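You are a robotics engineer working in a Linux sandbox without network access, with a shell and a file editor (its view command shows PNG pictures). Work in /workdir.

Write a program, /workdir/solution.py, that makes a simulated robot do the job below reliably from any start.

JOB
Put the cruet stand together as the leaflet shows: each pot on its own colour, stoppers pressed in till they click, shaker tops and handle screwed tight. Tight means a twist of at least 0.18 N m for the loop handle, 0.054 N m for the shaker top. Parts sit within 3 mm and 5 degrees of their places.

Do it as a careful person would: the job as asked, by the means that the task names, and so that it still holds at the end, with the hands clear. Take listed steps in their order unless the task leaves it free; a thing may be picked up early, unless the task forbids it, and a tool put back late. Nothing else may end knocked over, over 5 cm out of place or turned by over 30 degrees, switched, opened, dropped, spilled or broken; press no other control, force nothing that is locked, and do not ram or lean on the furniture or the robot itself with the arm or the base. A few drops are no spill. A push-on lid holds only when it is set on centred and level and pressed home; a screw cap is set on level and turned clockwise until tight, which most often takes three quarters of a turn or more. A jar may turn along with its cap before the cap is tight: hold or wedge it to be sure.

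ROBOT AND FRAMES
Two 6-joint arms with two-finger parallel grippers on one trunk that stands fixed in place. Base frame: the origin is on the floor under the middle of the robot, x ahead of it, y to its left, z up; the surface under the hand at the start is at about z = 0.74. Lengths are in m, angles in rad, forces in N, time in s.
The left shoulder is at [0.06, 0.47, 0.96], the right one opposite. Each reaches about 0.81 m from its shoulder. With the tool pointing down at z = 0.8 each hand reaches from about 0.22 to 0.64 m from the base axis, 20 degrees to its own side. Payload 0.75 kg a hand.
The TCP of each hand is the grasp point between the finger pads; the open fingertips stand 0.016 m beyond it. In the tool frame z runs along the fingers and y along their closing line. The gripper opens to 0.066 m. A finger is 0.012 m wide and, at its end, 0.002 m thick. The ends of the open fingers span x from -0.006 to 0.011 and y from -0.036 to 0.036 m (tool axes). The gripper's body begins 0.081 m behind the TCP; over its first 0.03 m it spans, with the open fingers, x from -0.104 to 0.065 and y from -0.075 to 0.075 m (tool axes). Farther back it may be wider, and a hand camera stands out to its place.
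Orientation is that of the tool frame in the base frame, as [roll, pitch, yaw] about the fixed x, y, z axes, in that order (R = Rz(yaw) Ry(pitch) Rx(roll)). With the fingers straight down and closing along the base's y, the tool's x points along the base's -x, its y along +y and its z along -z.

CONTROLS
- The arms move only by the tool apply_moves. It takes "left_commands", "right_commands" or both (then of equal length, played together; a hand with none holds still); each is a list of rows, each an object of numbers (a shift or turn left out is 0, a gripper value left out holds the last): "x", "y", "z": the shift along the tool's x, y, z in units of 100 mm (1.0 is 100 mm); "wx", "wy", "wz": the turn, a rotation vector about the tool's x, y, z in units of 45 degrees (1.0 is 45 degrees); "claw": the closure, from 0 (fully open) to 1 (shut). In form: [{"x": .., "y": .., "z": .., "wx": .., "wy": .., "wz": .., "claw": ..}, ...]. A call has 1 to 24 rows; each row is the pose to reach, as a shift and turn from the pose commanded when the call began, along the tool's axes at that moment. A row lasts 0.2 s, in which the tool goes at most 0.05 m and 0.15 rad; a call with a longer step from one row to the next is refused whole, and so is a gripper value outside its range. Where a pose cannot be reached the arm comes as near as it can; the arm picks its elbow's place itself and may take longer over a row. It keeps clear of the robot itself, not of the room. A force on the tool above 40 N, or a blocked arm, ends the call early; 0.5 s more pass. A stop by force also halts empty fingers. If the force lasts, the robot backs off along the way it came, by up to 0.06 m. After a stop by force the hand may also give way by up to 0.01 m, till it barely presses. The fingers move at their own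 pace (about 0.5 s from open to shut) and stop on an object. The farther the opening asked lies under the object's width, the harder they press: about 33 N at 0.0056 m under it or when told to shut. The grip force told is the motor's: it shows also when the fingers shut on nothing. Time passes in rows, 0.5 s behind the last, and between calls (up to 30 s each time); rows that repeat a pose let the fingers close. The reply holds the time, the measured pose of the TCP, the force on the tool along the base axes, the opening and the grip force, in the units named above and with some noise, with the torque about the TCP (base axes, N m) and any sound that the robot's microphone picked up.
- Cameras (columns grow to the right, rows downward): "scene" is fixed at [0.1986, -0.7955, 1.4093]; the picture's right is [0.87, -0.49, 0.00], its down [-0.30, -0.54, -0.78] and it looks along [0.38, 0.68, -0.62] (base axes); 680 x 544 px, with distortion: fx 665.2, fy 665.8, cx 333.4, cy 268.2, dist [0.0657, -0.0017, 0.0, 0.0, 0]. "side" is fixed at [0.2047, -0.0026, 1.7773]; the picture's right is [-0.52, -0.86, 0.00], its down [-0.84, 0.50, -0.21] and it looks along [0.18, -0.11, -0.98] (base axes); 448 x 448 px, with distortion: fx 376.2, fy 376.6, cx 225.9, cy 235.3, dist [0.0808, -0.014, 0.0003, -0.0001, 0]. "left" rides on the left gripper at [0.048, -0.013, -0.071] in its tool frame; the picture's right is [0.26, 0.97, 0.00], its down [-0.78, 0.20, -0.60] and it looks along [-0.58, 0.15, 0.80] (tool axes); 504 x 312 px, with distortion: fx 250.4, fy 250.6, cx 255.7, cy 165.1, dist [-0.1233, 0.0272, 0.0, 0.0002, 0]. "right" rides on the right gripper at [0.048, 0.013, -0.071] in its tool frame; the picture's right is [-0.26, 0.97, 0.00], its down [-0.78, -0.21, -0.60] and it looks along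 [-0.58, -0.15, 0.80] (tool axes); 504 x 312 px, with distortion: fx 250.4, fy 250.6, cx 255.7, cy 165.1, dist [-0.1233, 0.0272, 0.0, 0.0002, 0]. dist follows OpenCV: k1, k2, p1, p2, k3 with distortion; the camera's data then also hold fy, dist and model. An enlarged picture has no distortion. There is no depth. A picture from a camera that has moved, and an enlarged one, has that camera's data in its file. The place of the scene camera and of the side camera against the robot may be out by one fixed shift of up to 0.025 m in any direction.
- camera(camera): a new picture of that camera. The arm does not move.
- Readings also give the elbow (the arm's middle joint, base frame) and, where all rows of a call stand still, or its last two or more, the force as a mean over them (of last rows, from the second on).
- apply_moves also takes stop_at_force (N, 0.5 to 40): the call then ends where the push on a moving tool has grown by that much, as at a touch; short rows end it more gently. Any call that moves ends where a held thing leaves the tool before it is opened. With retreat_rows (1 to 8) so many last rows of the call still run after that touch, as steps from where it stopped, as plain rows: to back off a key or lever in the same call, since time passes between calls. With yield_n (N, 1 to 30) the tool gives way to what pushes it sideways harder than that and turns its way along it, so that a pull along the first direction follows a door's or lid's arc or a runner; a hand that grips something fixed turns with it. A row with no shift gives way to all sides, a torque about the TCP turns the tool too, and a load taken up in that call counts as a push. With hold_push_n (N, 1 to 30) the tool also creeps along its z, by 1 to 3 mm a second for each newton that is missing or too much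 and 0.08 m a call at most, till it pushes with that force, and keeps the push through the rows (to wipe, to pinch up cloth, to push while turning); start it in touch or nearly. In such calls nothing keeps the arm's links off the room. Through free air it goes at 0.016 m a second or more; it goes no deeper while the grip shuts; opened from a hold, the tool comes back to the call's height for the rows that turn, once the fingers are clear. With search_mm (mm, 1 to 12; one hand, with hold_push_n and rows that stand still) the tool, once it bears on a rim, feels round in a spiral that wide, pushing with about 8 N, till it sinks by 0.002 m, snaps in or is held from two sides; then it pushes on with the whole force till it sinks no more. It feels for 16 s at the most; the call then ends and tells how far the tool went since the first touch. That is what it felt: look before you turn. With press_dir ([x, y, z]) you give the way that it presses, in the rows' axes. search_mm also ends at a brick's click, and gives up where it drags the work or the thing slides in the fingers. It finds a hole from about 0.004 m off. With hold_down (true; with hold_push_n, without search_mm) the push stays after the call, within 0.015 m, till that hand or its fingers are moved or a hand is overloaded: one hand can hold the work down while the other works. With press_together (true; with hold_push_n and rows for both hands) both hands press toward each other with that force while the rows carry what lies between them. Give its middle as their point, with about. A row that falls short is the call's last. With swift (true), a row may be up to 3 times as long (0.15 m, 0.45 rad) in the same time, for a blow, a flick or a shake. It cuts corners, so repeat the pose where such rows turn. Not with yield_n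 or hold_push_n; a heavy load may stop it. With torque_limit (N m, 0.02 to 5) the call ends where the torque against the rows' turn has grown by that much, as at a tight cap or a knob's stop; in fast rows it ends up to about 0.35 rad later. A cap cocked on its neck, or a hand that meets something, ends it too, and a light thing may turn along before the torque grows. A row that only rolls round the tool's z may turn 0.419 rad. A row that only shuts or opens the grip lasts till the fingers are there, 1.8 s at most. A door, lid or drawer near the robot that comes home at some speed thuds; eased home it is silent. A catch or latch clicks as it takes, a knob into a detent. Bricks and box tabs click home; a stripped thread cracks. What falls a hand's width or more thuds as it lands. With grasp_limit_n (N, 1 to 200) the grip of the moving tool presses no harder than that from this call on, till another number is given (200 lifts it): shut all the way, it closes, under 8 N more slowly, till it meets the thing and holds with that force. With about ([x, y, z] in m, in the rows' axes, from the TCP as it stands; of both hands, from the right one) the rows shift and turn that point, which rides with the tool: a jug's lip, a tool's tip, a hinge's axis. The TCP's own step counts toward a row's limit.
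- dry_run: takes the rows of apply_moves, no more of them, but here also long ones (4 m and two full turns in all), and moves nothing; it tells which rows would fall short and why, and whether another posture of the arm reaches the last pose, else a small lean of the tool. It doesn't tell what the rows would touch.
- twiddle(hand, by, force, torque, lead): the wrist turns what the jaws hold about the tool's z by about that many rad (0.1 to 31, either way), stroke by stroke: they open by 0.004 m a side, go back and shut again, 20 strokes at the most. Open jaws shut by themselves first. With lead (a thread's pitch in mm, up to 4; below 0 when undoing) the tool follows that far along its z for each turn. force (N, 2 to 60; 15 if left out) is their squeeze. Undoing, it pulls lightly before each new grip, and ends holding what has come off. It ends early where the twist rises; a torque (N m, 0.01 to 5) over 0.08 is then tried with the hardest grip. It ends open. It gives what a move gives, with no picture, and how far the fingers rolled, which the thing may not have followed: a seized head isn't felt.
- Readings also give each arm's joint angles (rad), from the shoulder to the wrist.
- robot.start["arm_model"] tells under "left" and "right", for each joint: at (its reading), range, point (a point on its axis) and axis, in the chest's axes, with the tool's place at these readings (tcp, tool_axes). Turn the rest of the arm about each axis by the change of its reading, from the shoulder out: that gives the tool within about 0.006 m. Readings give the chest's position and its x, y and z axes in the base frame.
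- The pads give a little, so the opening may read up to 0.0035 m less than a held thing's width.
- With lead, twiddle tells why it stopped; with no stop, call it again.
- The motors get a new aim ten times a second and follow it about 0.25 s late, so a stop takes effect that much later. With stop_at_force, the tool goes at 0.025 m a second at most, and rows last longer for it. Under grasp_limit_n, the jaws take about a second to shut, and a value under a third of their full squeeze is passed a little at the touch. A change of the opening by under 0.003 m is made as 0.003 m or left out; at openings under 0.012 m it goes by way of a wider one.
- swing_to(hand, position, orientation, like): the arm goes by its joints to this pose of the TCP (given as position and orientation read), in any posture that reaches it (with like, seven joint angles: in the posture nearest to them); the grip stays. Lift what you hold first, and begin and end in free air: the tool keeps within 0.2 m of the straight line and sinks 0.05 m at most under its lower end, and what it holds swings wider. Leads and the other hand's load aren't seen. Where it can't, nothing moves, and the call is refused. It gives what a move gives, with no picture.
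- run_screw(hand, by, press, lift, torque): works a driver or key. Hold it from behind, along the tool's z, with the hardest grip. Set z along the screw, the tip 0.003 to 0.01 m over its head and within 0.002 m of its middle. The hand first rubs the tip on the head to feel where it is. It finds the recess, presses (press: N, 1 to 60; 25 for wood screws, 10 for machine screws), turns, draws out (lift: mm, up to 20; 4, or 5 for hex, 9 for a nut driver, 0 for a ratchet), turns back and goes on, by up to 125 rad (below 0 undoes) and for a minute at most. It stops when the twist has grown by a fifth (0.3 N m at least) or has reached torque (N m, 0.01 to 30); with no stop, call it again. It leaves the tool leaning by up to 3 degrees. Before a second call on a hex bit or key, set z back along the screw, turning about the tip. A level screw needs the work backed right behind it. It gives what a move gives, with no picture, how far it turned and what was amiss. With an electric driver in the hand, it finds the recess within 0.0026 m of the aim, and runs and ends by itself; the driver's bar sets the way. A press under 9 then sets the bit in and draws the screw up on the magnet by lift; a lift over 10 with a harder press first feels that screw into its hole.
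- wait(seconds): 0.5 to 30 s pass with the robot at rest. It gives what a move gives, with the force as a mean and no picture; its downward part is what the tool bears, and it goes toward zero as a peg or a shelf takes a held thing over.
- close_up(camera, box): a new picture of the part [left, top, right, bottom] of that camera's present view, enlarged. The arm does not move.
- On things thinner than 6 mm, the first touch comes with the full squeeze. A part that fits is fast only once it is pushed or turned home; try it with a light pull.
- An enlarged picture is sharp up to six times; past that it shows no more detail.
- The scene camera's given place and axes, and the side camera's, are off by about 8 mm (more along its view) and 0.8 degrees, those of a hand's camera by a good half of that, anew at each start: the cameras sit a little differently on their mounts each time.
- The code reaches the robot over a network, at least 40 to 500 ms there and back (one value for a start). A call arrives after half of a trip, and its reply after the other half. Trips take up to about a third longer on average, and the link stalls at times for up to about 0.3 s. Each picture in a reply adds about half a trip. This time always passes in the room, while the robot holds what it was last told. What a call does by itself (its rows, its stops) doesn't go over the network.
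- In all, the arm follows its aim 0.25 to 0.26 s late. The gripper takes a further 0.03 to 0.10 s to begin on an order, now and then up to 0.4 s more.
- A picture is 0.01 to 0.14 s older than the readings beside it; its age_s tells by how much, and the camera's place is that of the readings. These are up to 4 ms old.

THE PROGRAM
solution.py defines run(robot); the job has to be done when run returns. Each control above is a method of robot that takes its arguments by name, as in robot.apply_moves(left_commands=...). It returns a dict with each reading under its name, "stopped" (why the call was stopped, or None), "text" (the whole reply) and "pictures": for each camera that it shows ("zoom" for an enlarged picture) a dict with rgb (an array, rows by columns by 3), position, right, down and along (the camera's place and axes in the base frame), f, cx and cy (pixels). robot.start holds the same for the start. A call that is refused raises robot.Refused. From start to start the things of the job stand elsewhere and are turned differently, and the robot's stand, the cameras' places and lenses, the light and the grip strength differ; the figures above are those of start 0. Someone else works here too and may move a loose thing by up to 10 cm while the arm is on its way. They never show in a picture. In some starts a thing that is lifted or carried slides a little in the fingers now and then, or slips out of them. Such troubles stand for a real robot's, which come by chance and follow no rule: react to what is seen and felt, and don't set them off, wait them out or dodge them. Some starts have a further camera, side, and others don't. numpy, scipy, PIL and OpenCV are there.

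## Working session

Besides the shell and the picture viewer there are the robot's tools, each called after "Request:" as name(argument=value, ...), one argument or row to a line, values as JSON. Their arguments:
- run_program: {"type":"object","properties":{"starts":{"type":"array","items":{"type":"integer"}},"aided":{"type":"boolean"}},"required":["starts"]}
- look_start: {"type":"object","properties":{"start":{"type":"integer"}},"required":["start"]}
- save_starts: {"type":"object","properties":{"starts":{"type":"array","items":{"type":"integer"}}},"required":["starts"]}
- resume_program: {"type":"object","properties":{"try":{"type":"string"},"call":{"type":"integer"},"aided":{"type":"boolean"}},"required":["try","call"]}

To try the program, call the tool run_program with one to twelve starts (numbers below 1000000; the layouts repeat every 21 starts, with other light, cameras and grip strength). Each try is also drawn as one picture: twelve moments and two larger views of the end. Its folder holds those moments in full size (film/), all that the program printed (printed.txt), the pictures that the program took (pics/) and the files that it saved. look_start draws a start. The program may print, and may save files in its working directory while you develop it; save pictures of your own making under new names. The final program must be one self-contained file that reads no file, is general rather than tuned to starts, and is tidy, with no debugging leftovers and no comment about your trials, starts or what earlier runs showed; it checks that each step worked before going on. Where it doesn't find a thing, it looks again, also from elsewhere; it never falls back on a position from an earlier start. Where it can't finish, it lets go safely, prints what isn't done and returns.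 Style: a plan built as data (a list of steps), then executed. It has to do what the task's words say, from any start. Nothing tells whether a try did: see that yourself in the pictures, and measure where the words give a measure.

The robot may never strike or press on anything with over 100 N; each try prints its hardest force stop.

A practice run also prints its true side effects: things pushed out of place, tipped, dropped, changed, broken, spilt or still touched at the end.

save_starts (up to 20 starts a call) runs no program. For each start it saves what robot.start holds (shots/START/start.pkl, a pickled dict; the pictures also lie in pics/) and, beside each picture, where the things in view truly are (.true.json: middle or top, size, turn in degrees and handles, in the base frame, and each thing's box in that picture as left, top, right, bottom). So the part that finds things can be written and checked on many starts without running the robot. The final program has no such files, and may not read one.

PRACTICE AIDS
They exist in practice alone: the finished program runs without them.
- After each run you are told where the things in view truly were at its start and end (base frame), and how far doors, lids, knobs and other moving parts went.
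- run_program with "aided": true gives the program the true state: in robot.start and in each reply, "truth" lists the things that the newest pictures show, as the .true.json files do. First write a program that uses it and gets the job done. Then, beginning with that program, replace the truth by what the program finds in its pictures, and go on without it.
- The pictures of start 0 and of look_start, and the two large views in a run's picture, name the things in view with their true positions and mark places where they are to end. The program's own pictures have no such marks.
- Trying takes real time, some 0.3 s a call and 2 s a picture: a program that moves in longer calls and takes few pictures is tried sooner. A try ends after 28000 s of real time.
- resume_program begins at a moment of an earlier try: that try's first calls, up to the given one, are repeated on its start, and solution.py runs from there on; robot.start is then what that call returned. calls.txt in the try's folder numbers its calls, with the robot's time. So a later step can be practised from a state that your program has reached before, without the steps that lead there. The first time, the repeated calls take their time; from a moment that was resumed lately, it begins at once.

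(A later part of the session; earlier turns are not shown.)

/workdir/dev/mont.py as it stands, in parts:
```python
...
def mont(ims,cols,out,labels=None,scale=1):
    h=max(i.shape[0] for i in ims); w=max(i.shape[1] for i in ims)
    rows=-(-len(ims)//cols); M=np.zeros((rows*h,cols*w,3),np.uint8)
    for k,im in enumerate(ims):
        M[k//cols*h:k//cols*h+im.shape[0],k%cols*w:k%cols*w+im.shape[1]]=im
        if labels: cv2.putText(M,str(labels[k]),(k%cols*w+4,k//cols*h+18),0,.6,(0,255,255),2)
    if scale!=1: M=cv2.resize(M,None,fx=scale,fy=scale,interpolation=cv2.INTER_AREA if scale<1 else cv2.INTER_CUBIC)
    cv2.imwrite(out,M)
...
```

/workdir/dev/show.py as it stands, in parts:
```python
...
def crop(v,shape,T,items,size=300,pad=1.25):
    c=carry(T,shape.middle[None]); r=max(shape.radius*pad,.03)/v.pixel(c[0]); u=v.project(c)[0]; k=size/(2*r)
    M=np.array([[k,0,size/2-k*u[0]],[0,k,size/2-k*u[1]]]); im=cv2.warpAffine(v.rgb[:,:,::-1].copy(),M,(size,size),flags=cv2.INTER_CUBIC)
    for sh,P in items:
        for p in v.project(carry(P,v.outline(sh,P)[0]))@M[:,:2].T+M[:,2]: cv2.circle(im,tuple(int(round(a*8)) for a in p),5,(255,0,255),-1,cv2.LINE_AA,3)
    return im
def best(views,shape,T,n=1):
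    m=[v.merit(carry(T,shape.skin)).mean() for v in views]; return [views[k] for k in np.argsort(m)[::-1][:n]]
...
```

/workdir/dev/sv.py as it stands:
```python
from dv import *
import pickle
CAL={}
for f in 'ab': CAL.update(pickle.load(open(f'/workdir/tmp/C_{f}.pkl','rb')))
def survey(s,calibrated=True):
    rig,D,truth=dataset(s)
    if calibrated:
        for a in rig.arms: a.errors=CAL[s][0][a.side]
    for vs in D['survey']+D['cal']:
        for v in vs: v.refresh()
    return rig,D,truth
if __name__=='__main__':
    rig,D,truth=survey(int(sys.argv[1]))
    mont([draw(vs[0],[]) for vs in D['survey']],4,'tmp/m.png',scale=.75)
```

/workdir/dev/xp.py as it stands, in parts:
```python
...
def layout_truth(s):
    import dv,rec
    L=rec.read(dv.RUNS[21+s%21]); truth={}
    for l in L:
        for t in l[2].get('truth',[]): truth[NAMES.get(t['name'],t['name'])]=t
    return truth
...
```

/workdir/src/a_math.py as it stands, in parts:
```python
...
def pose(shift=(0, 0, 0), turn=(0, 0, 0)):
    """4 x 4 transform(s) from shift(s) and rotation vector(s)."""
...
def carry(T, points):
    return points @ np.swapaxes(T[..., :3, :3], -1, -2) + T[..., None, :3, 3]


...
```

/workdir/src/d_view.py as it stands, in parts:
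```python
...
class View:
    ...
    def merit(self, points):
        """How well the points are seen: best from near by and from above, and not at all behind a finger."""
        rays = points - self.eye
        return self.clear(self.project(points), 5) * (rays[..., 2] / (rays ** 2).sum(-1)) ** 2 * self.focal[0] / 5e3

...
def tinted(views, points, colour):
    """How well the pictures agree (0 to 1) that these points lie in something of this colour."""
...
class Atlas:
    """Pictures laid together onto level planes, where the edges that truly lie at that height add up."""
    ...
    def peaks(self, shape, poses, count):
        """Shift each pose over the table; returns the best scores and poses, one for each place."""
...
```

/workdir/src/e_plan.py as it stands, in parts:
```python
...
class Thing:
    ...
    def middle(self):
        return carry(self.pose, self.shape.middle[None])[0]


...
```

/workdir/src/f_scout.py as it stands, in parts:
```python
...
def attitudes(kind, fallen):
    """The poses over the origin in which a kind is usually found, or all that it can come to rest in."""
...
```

View /workdir/tmp/m.png

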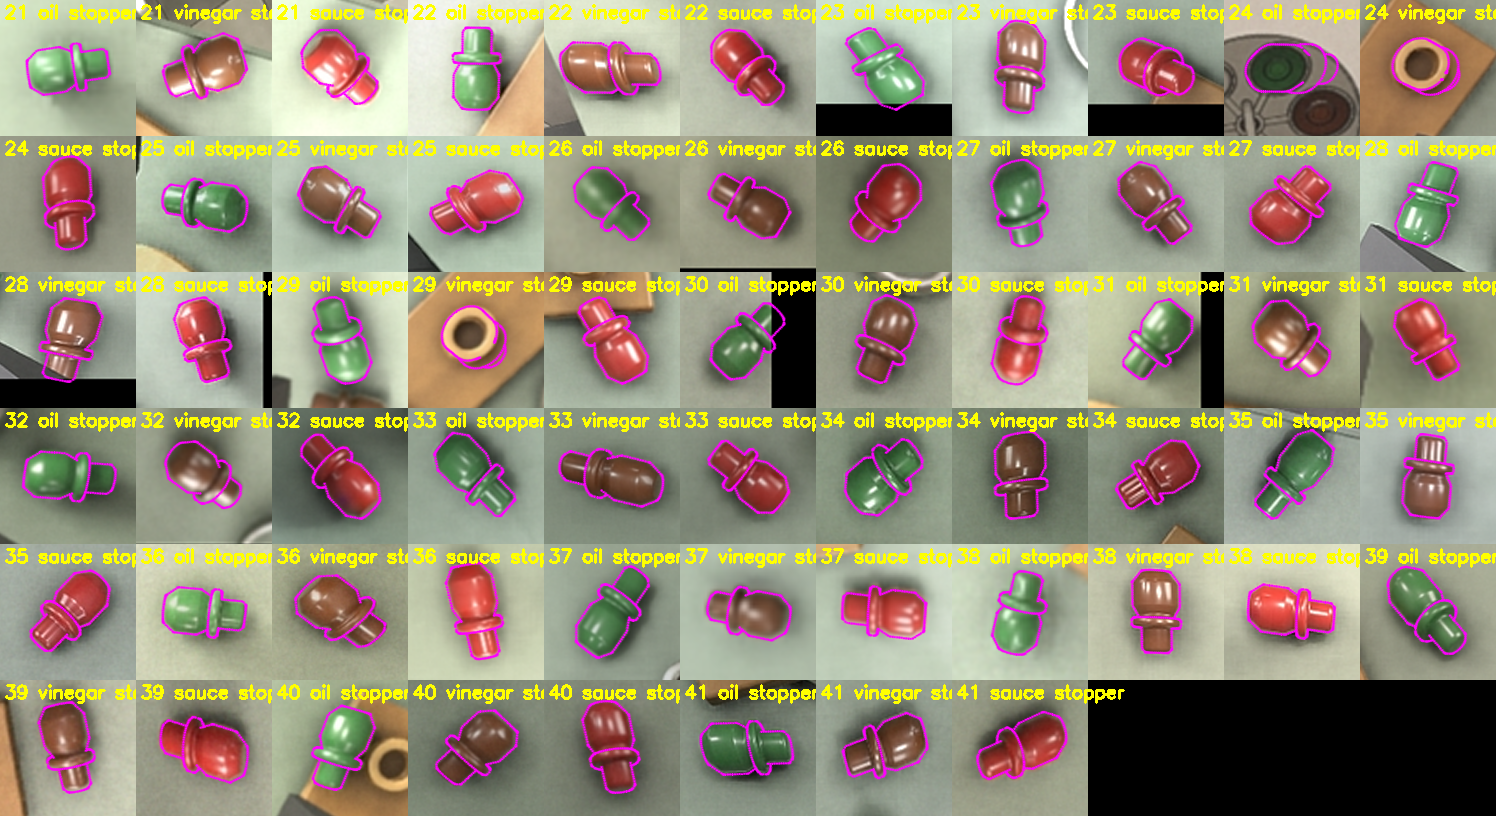

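```bash
cd /workdir && for s in 23 35 37; do grep -h "shaker" tmp/det_$s.txt | cut -c1-150; done; for s in 24 34 39 31; do grep -h "collar" tmp/det_$s.txt| cut -c1-150; done; grep -h "cruet" tmp/det_26.txt| cut -c1-150; grep -h stopper tmp/det_24.txt tmp/det_29.txt; cat > dev/cov.py <<'E'
from sv import *; import xp
G=np.stack(np.meshgrid(np.arange(.85,.15,-.005),np.arange(.7,-.7,-.005),TABLE+.01,indexing='ij'),-1)[:,:,0]
ims=[]
for s in map(int,sys.argv[1:]):
    rig,D,truth=survey(s); m=np.array([v.merit(G) for vs in D['survey'] for v in (vs[0],vs[1],vs[3])])
    im=cv2.applyColorMap(np.clip(m.sum(0)*50,0,255).astype(np.uint8),cv2.COLORMAP_JET); im=cv2.resize(im,None,fx=2.5,fy=2.5,interpolation=0)
    for t in truth: c=t['centre']; cv2.circle(im,(int((.7-c[1])*500),int((.85-c[0])*500)),5,(255,255,255),2)
    ims.append(im)
mont(ims,2,'tmp/m.png',sys.argv[1:])
E
OMP_NUM_THREADS=1 python3 dev/cov.py 24 29 26 32
```

```text
identify pepper shaker [ 0.59 -0.31] 0.27 sup 0.65 col 0.74 | [ 0.63 -0.08] 0.26 sup 0.68 col 0.60 | [0.32 0.53] 0.25 sup 0.25 col 0.53 | [0.3  0.47] 
identify salt shaker [ 0.63 -0.08] 0.35 sup 0.68 col 0.83 | [0.32 0.53] 0.34 sup 0.25 col 0.69 | [0.32 0.65] 0.32 sup 0.22 col 0.54 | [0.32 0.59] 0.30
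identify pepper shaker [ 0.45 -0.27] 0.35 sup 0.65 col 0.74 | [0.34 0.51] 0.34 sup 0.26 col 0.62 | [ 0.57 -0.17] 0.33 sup 0.76 col 0.58 | [0.36 0.57] 
identify salt shaker [ 0.57 -0.17] 0.48 sup 0.76 col 0.84 | [0.36 0.64] 0.38 sup 0.24 col 0.61 | [0.36 0.7 ] 0.36 sup 0.25 col 0.66 | [0.34 0.51] 0.36
identify pepper shaker [ 0.39 -0.18] 0.46 sup 0.58 col 0.75 | [ 0.34 -0.  ] 0.34 sup 0.78 col 0.56 |
identify salt shaker [ 0.34 -0.  ] 0.51 sup 0.78 col 0.81 | [0.3  0.64] 0.31 sup 0.14 col 0.60 |
identify collar [ 0.53 -0.18] 0.42 sup 0.57 col 0.77 | [ 0.45 -0.17] 0.27 sup 0.40 col 0.90 | [ 0.73 -0.05] 0.26 sup 0.34 col 0.78 | [ 0.72 -0.07] 0.2
identify collar [0.3  0.22] 0.30 sup 0.58 col 0.67 | [ 0.76 -0.01] 0.26 sup 0.36 col 0.55 | [ 0.56 -0.21] 0.25 sup 0.33 col 0.93 | [0.77 0.  ] 0.25 su
identify collar [ 0.59 -0.11] 0.37 sup 0.58 col 0.70 | [0.27 0.15] 0.31 sup 0.35 col 0.87 | [ 0.32 -0.07] 0.23 sup 0.42 col 0.87 |
identify collar [0.44 0.18] 0.39 sup 0.54 col 0.80 | [ 0.44 -0.23] 0.26 sup 0.39 col 0.87 |
identify oil cruet [ 0.64 -0.11] 0.12 sup 0.50 col 0.57 | [0.3  0.48] 0.11 sup 0.12 col 0.28 | [0.29 0.54] 0.10 sup 0.13 col 0.37 | [ 0.46 -0.17] 0.10
identify vinegar cruet [ 0.56 -0.14] 0.28 sup 0.45 col 0.62 | [ 0.65 -0.19] 0.23 sup 0.59 col 0.43 | [0.42 0.24] 0.17 sup 0.09 col 0.58 |
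identify sauce cruet [ 0.65 -0.19] 0.28 sup 0.59 col 0.54 |
identify sauce stopper [ 0.44 -0.11] 0.18 sup 0.57 col 0.85 | [ 0.44 -0.11] 0.17 sup 0.57 col 0.85 | [0.41 0.54] 0.14 sup 0.29 col 0.86 | [0.41 0.49] 0.13 sup 0.26 col 0.71 | [0.41 0.49] 0.12 sup 0.24 col 0.72 |
identify oil stopper [0.3 0.5] 0.07 sup 0.22 col 0.22 | [ 0.79 -0.06] 0.07 sup 0.37 col 0.33 | [0.56 0.26] 0.07 sup 0.37 col 0.34 | [ 0.79 -0.06] 0.06 sup 0.36 col 0.34 | [0.32 0.49] 0.06 sup 0.25 col 0.21 |
identify vinegar stopper [0.45 0.42] 0.18 sup 0.37 col 0.68 | [0.35 0.14] 0.17 sup 0.45 col 0.64 | [0.44 0.42] 0.17 sup 0.38 col 0.67 | [0.44 0.42] 0.17 sup 0.39 col 0.66 | [0.35 0.14] 0.17 sup 0.45 col 0.64 |
identify sauce stopper [0.46 0.48] 0.15 sup 0.27 col 0.91 | [0.38 0.06] 0.15 sup 0.34 col 0.80 | [0.45 0.44] 0.14 sup 0.22 col 0.78 | [0.38 0.07] 0.14 sup 0.59 col 0.81 | [0.45 0.49] 0.14 sup 0.32 col 0.91 |
identify oil stopper [0.4  0.32] 0.20 sup 0.54 col 0.92 | [0.4  0.32] 0.20 sup 0.54 col 0.92 |
identify vinegar stopper [0.38 0.1 ] 0.16 sup 0.40 col 0.53 | [0.5  0.37] 0.15 sup 0.35 col 0.54 | [0.39 0.15] 0.15 sup 0.48 col 0.50 | [0.39 0.1 ] 0.14 sup 0.44 col 0.52 | [ 0.76 -0.31] 0.14 sup 0.03 col 0.58 |
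```

View /workdir/tmp/m.png

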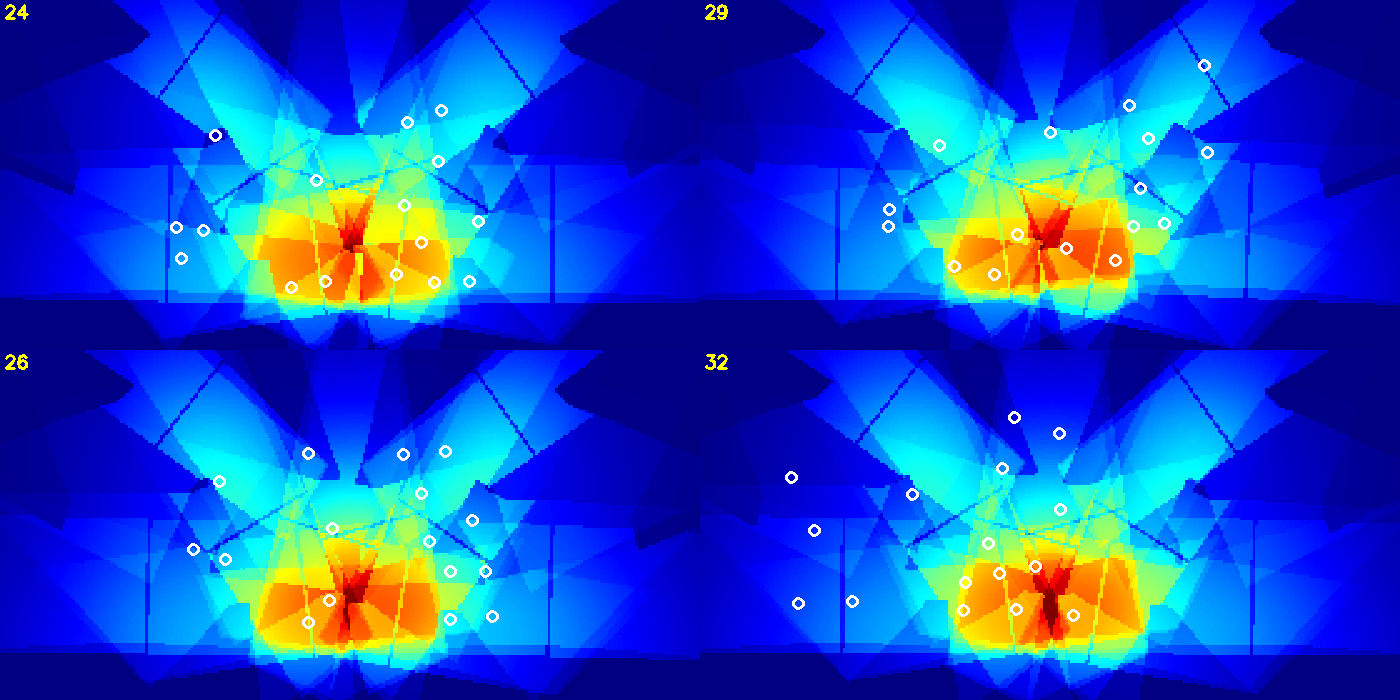

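```bash
cd /workdir && cat > dev/t7.py <<'E'
from show import *
ims=[]
for s,n,c in ((24,'oil stopper','green'),(24,'vinegar stopper','brown'),(29,'vinegar stopper','brown')):
    rig,D,truth=survey(s); views=[vs[i] for vs in D['survey'] for i in (0,1,3)]; x=xp.layout_truth(s)[n]; sh=SHAPES['stopper']
    sc,T=Atlas(views).peaks(sh,attitudes('stopper',False),2000); d=np.linalg.norm((carry(T,sh.middle[None])[:,0]-x['centre'])[:,:2],axis=1); k=np.flatnonzero(d<.015)
    print(s,n,len(sc),k,d[k]*1e3,sc[k],sc[[0,100,250]],tinted(views,carry(T[k],sh.core),c).mean(1))
    P=pose(x['centre'])@pose(-sh.middle)
    ims+=[crop(v,sh,P,[],200,2.5) for v in best(views,sh,P,6)]
mont(ims,6,'tmp/m.png')
E
OMP_NUM_THREADS=1 python3 dev/t7.py
```

```text
24 oil stopper 1329 [34] [11.4] [0.2] [0.32 0.16 0.13] [0.68]
24 vinegar stopper 1329 [26 43 59] [ 6.71 12.53  9.22] [0.21 0.19 0.18] [0.32 0.16 0.13] [0.67 0.72 0.69]
29 vinegar stopper 1309 [ 73 133] [8.06 9.85] [0.18 0.16] [0.29 0.17 0.13] [0.58 0.53]
```

View /workdir/tmp/m.png

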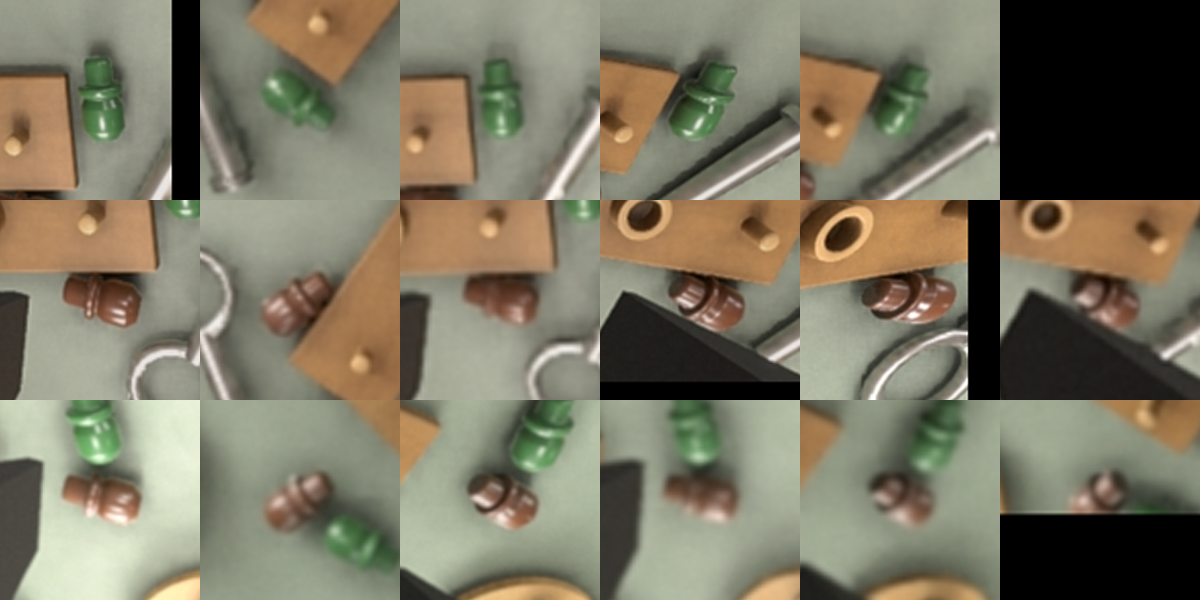

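```bash
cd /workdir && cat runs/009_start21/solution.py; sed -n 1,200p runs/018_start60/solution.py; sed -n 1,200p runs/023_start*/solution.py
```

```text
import sys; sys.path[:0]=['/workdir/src','/workdir/dev']
from b_arm import *; from rec import Rec
np.set_printoptions(precision=2,suppress=True,linewidth=200)
def margin(q): return np.minimum(np.minimum(q-JOINT_LOW,JOINT_HIGH-q).min(-1),np.minimum(q[...,2]-.55,q[...,4]-.3))
def run(robot):
    r=Rec(robot); A={h:Arm(r,h,np.zeros(6)) for h in ('left','right')}
    base=np.array([t for t in robot.start['truth'] if t['name']=='cruet base'][0]['centre'])-[0,0,.02]
    def at(h,d,az,z,tilt,roll):
        m=1 if h=='right' else -1; az=m*az*DEG
        return inverse(h,tool_pose([.06+d*np.cos(az),-m*.47+d*np.sin(az),z],az,tilt*DEG,m*roll*DEG))
    for h in A:
        A[h].line(raised(A[h].tool,max(0,1.02-A[h].tool[2,3])),.04); A[h].follow(at(h,.25,-15,1.08,0,0))
    r.note('scene')
    for x in (0,340):
        for y in (0,272): r.close_up(camera='scene',box=[x,y,x+340,y+272])
    if 'side' in robot.start['pictures']: r.close_up(camera='side',box=[60,20,400,360])
    for h,a in A.items():
        m=1 if h=='right' else -1
        for v in ((.25,15,1.08,0,0),(.45,60,1.05,0,55),(.58,52,1.0,30,140),(.60,15,1.0,30,140),(.42,35,1.02,30,140)):
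            q=at(h,*v); a.follow(q,rest=1); r.note('survey',side=h,q=a.reading,gap=a.gap,v=v); r.camera(camera=h)
            if margin(q)<0: print(h,v,q)
            for x in (0,252):
                for y in (0,156): r.close_up(camera=h,box=[x,y,x+252,y+156])
        rng=np.random.default_rng(0); n=4000; az0=heading(base-SHOULDER[h])
        T=tool_pose(np.zeros((n,3)),az0+rng.uniform(-1.2,1.2,n),rng.uniform(0,.9,n),rng.uniform(-3,3,n))
        eye=np.array([.048,m*.013,-.071]); sight=unit([-.38,-m*.097,.955]); d=rng.uniform(.26,.36,n)
        T[:,:3,3]=base-np.einsum('nij,nj->ni',T[:,:3,:3],eye+sight*d[:,None]); Q=inverse(h,T)
        ok=(margin(Q)>0)&(T[:,2,3]>.9)&(T[:,0,3]<base[0]-.03)&(np.abs(Q[:,3])<1.4); Q=Q[ok]; d=d[ok]
        pick=[int(Q[:,5].argmax())]
        while len(pick)<6: pick.append(int(np.linalg.norm((Q[:,None]-Q[pick])*[3,1,1,1.5,1.5,1],axis=2).min(1).argmax()))
        print(h,ok.sum())
        for i in sorted(pick,key=lambda i:-m*Q[i,5]):
            up=lambda q:q-[0,.25,0,0,0,0]
            a.follow([up(a.q),up(Q[i]),Q[i]],rest=1); r.note('cal',side=h,q=a.reading,gap=a.gap); r.camera(camera=h)
            w=250*.135/d[i]; r.close_up(camera=h,box=[256-w*1.3,max(0,100-w*.85),256+w*1.3,100+w*.85])
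        a.follow([up(a.q),at(h,.25,-15,1.08,0,0)])
import sys; sys.path[:0]=['/workdir/src','/workdir/dev']
from xp import *
def sweep(b,thing,point,gap):
    tools=tool_pose(point,-np.arange(72)*5*DEG); best=None
    for arm in b.arms:
        q=arm.solve(tools); o=np.argsort(q[:,5]); ok=np.isfinite(burden(arm,tools,gap,b.solids(thing)))[o]
        lab,n=ndimage.label(ok)
        for k in range(1,n+1):
            qs=q[o][lab==k]
            if best is None or len(qs)>len(best[1]): best=arm,qs
    return best
def run(robot):
    b=load(robot,'016',412); r=b.robot; T=b.things; top=T['first top']
    arm=b.fetch(top,top.seat); b.let_go(arm,b.insert(arm)); log('SEAT',(top.pose-top.seat)[:3,3]*1e3,lean(top.pose)/DEG); retruth(b,top.name); save(b,'top on')
    arm,qs=sweep(b,top,carry(top.pose,.0105*EZ[None])[0]+.004*EZ*0+.009*EZ,.044); log(arm.side,qs[0]/DEG,qs[-1]/DEG)
    span=min(qs[-1,5]-qs[0,5],150*DEG); b.make_way(arm); arm.jaws(.046); goal=arm.place(qs[0])
    b.go(arm,arm.solve(raised(goal,.04))); arm.line(raised(goal,.016)); arm.settle(raised(goal,.016),(0,0,.01),1.5*MM); arm.line(goal,step=.008); log(arm.settle(goal,(0,0,.01),.7*MM)*1e3); save(b,'around top')
    for k in range(6):
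        arm.jaws(0); g=arm.tool; arm.press(g,8); arm.press(g,12); z0=arm.tool[2,3]
        log('stroke',k,'gap %.1f'%(arm.gap*1e3),(arm.tool-goal)[:3,3]*1e3,arm.force,arm.reply[arm.side+'_torque'])
        for j in range(5):
            q0=arm.reading[5]; st=arm.roll(span/5,.1); log('   %.1f of %.1f'%((arm.reading[5]-q0)/DEG,span/5/DEG),(arm.tool-goal)[:3,3]*1e3,arm.force,arm.reply[arm.side+'_torque'],st,said(arm))
        arm.relax(); arm.jaws(.044); arm.roll(qs[0,5]-arm.q[5],.4); retruth(b,top.name)
        arm.line(raised(goal,-k*MM)); arm.settle(raised(goal,-k*MM),(0,0,.01),.7*MM)
    arm.lift(.05)
import sys; sys.path[:0]=['/workdir/src','/workdir/dev']
from xp import *
def run(robot):
    b=load(robot,'020',458); r=b.robot; T=b.things; h=T['handle']
    h.pose=pose((.4305,-.0855,.808),(0,0,heading(h.pose[:3,0]))); arm=b.arms[1]
    tools=h.pose@tool_pose(.145*EZ,np.array([.5,1.5])*np.pi); q=arm.solve(tools); log(q/DEG); goal=tools[q[:,5].argmin()]
    arm.read(robot.start); arm.slack=np.zeros(6); arm.sent=arm.reading; r.n=527; goal=tool_pose((.4305,-.0865,.949),heading(-arm.tool[:3,0])); q6=arm.q[5]; arm.line(goal); arm.settle(goal,(0,0,.01),1.2*MM)
    M=lambda:arm.reply[arm.side+'_torque'][2]
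    
    limit=.2
    for k in range(5):
        arm.jaws(0); g=arm.tool; arm.press(g,4)
        log('stroke',k,'gap %.1f'%(arm.gap*1e3),(arm.tool-goal)[:3,3]*1e3,arm.force,M())
        for j in range(6):
            q0=arm.reading[5]; st=arm.roll(np.pi/6,.1,torque_limit=limit); log('   %.1f'%((arm.reading[5]-q0)/DEG),(arm.tool-goal)[:3,3]*1e3,arm.force,M(),'gap %.1f'%(arm.gap*1e3),st,said(arm))
            if st: break
        if st:
            retruth(b,'handle'); retruth(b,'base'); save(b,'tight')
            for j in range(24):
                q0=arm.reading[5]; arm.roll(3*DEG,.05); log('   + %.1f'%((arm.reading[5]-q0)/DEG),M(),'gap %.1f'%(arm.gap*1e3),said(arm))
            retruth(b,'handle'); retruth(b,'base'); break
        arm.relax(); arm.jaws(.066); arm.roll(-np.pi,.4); retruth(b,'handle')
        arm.line(raised(goal,-k*MM)@spin(EZ,arm.q[5]-q6)); arm.settle(raised(goal,-k*MM)@spin(EZ,arm.q[5]-q6),(0,0,.01),1.2*MM)
    arm.relax(); arm.jaws(.066); arm.lift(.05)
```

```bash
cd /workdir && cat dev/cal1.py dev/cal2.py dev/cal3.py
```

```text
from dv import *; import time,pickle
KIND={'cruet base':'base','spacer collar':'collar','ring gallery':'gallery','mustard crock':'crock','mustard liner':'liner','mustard lid':'lid','loop handle':'handle','shaker top':'top'}
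def kind(n): return KIND.get(n,n.split()[-1])
UP=np.array([.05,.05,.0003,.002,.002,.001])
def tpose(t): return pose([*t['centre'][:2],TABLE],[0,0,(t['yaw']+90)*DEG])
def calibrate(s,verbose=False):
    rig,D,truth=dataset(s); t=[t for t in truth if t['name']=='cruet base'][0]; T0=tpose(t)
    spot=Spot(T0,[.05,.05,.0003,.002,.002,.2]); sh=SHAPES['base']; fits=[]; n={'left':0,'right':0}
    for full,v in D['cal']:
        v.refresh(); k=min(n[v.arm.side],3); n[v.arm.side]+=1
        spread=np.repeat([[.02,.06],[.012,.04],[.006,.02],[.004,.012]][k],3)
        ray=np.linalg.inv(spot.pose)[:3,:3]@unit(spot.pose[:3,3]-v.eye)
        c=slide(v,sh,[spot.pose@pose(turn=ray*a) for a in ((-.07,0,.07) if k<2 else (0,))],spread*[1,1,1,.01,.01,.01],.04)
        f=Fit(v,sh,c[0][1],spread,reach=5*MM); f=Fit(v,sh,f.pose,spread,prior=c[0][1])
        rig.add(spot,f); rig.solve(); fits.append((c[0][0],f))
    return rig,D,truth,spot,T0,fits
if __name__=='__main__':
  for s in map(int,sys.argv[1:]):
    t0=time.time(); rig,D,truth,spot,T0,fits=calibrate(s)
    e=gap_between(T0,spot.pose); print(s,'err',(spot.pose-T0)[:3,3]*1000,round(e[5]/DEG,1),'sup',np.array([f.support for c,f in fits]),'misfit',rig.misfit.round(0),round(time.time()-t0,1))
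  print(np.sqrt(np.diag(rig.doubt))[:15]*np.r_[[1/DEG]*6,[1000]*6,[1/DEG]*3])
  mont([draw(f.view,[(SHAPES['base'],f.pose)],1.2) for c,f in fits[::2]],3,'tmp/m.png')
from cal1 import *
def full(s,parts=True):
    rig,D,truth,spot,T0,fits=calibrate(s)
    things={'base':(SHAPES['base'],spot,T0)}
    for i,t in enumerate(truth):
        k=kind(t['name'])
        if t['tilt']==0 and k!='base' and parts: T=tpose(t); things[t['name']+str(i)]=(SHAPES[k],Spot(T,UP if k!='gallery' else np.r_[UP[:5],.1]),T)
    views=[v[1] for v in D['cal']]+[u for v in D['survey'] for u in v[1:]]
    for it in range(2):
        rig.sights=[]; fits=[]; shift=(spot.pose-T0)[:3,3] if it==0 else 0*EZ
        for v in views:
            v.refresh()
            for n,(sh,sp,_) in things.items():
                T=pose(shift*(n!='base'))@sp.pose; m=carry(T,sh.middle[None])
                if not v.clear(v.project(m),15)[0]: continue
                oth=[(a,b.pose) for k,(a,b,_) in things.items() if k!=n]; spread=np.array([.004,.004,.002,.008,.008,.01])
                T=slide(v,sh,[T],spread*[1,1,.1,.01,.01,.01],.008 if it==0 else .003,oth)
                if not T: continue
                f=Fit(v,sh,T[0][1],spread,oth,reach=2*MM)
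                if f.share>.6 and f.support>.4: rig.add(sp,f); fits.append((n,f,oth))
        rig.solve(3)
    return rig,D,things,fits,truth
if __name__=='__main__':
  for s in map(int,sys.argv[1:]):
    t0=time.time(); rig,D,things,fits,truth=full(s)
    E=np.array([(sp.pose-T)[:2,3]*1000 for n,(sh,sp,T) in things.items() if any(n==k for k,_,_ in fits)])
    print(s,'base',E[0],'mean',E.mean(0),'sd',E.std(0),'n',len(fits),'misfit',np.percentile(rig.misfit,[50,80,95]),'off',*[(a.errors[6:12]*1000).round(1) for a in rig.arms],round(time.time()-t0,1))
from cal2 import *
out={}
for s in map(int,sys.argv[2:]):
    rig,D,things,fits,truth=full(s); free=np.array([a.errors.copy() for a in rig.arms])
    for n,(sh,sp,T) in things.items(): sp.prior=T; sp.spread[:2]=.0003
    old=Rig.SPREAD.copy(); Rig.SPREAD=old*np.r_[[2]*9,[1.5]*6]
    rig.solve(6); Rig.SPREAD=old
    out[s]=(free,np.array([a.errors.copy() for a in rig.arms]),np.sqrt(np.diag(rig.doubt)).reshape(2,-1),rig.sights,{id(sp):(n,T) for n,(sh,sp,T) in things.items()})
    out[s]=out[s][:3]+([(out[s][4][id(x[0])],)+x[1:] for x in rig.sights],)
    print(s,np.percentile(rig.misfit,[50,80]),flush=True)
pickle.dump(out,open(f'/workdir/tmp/cal3_{sys.argv[1]}.pkl','wb'))
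```

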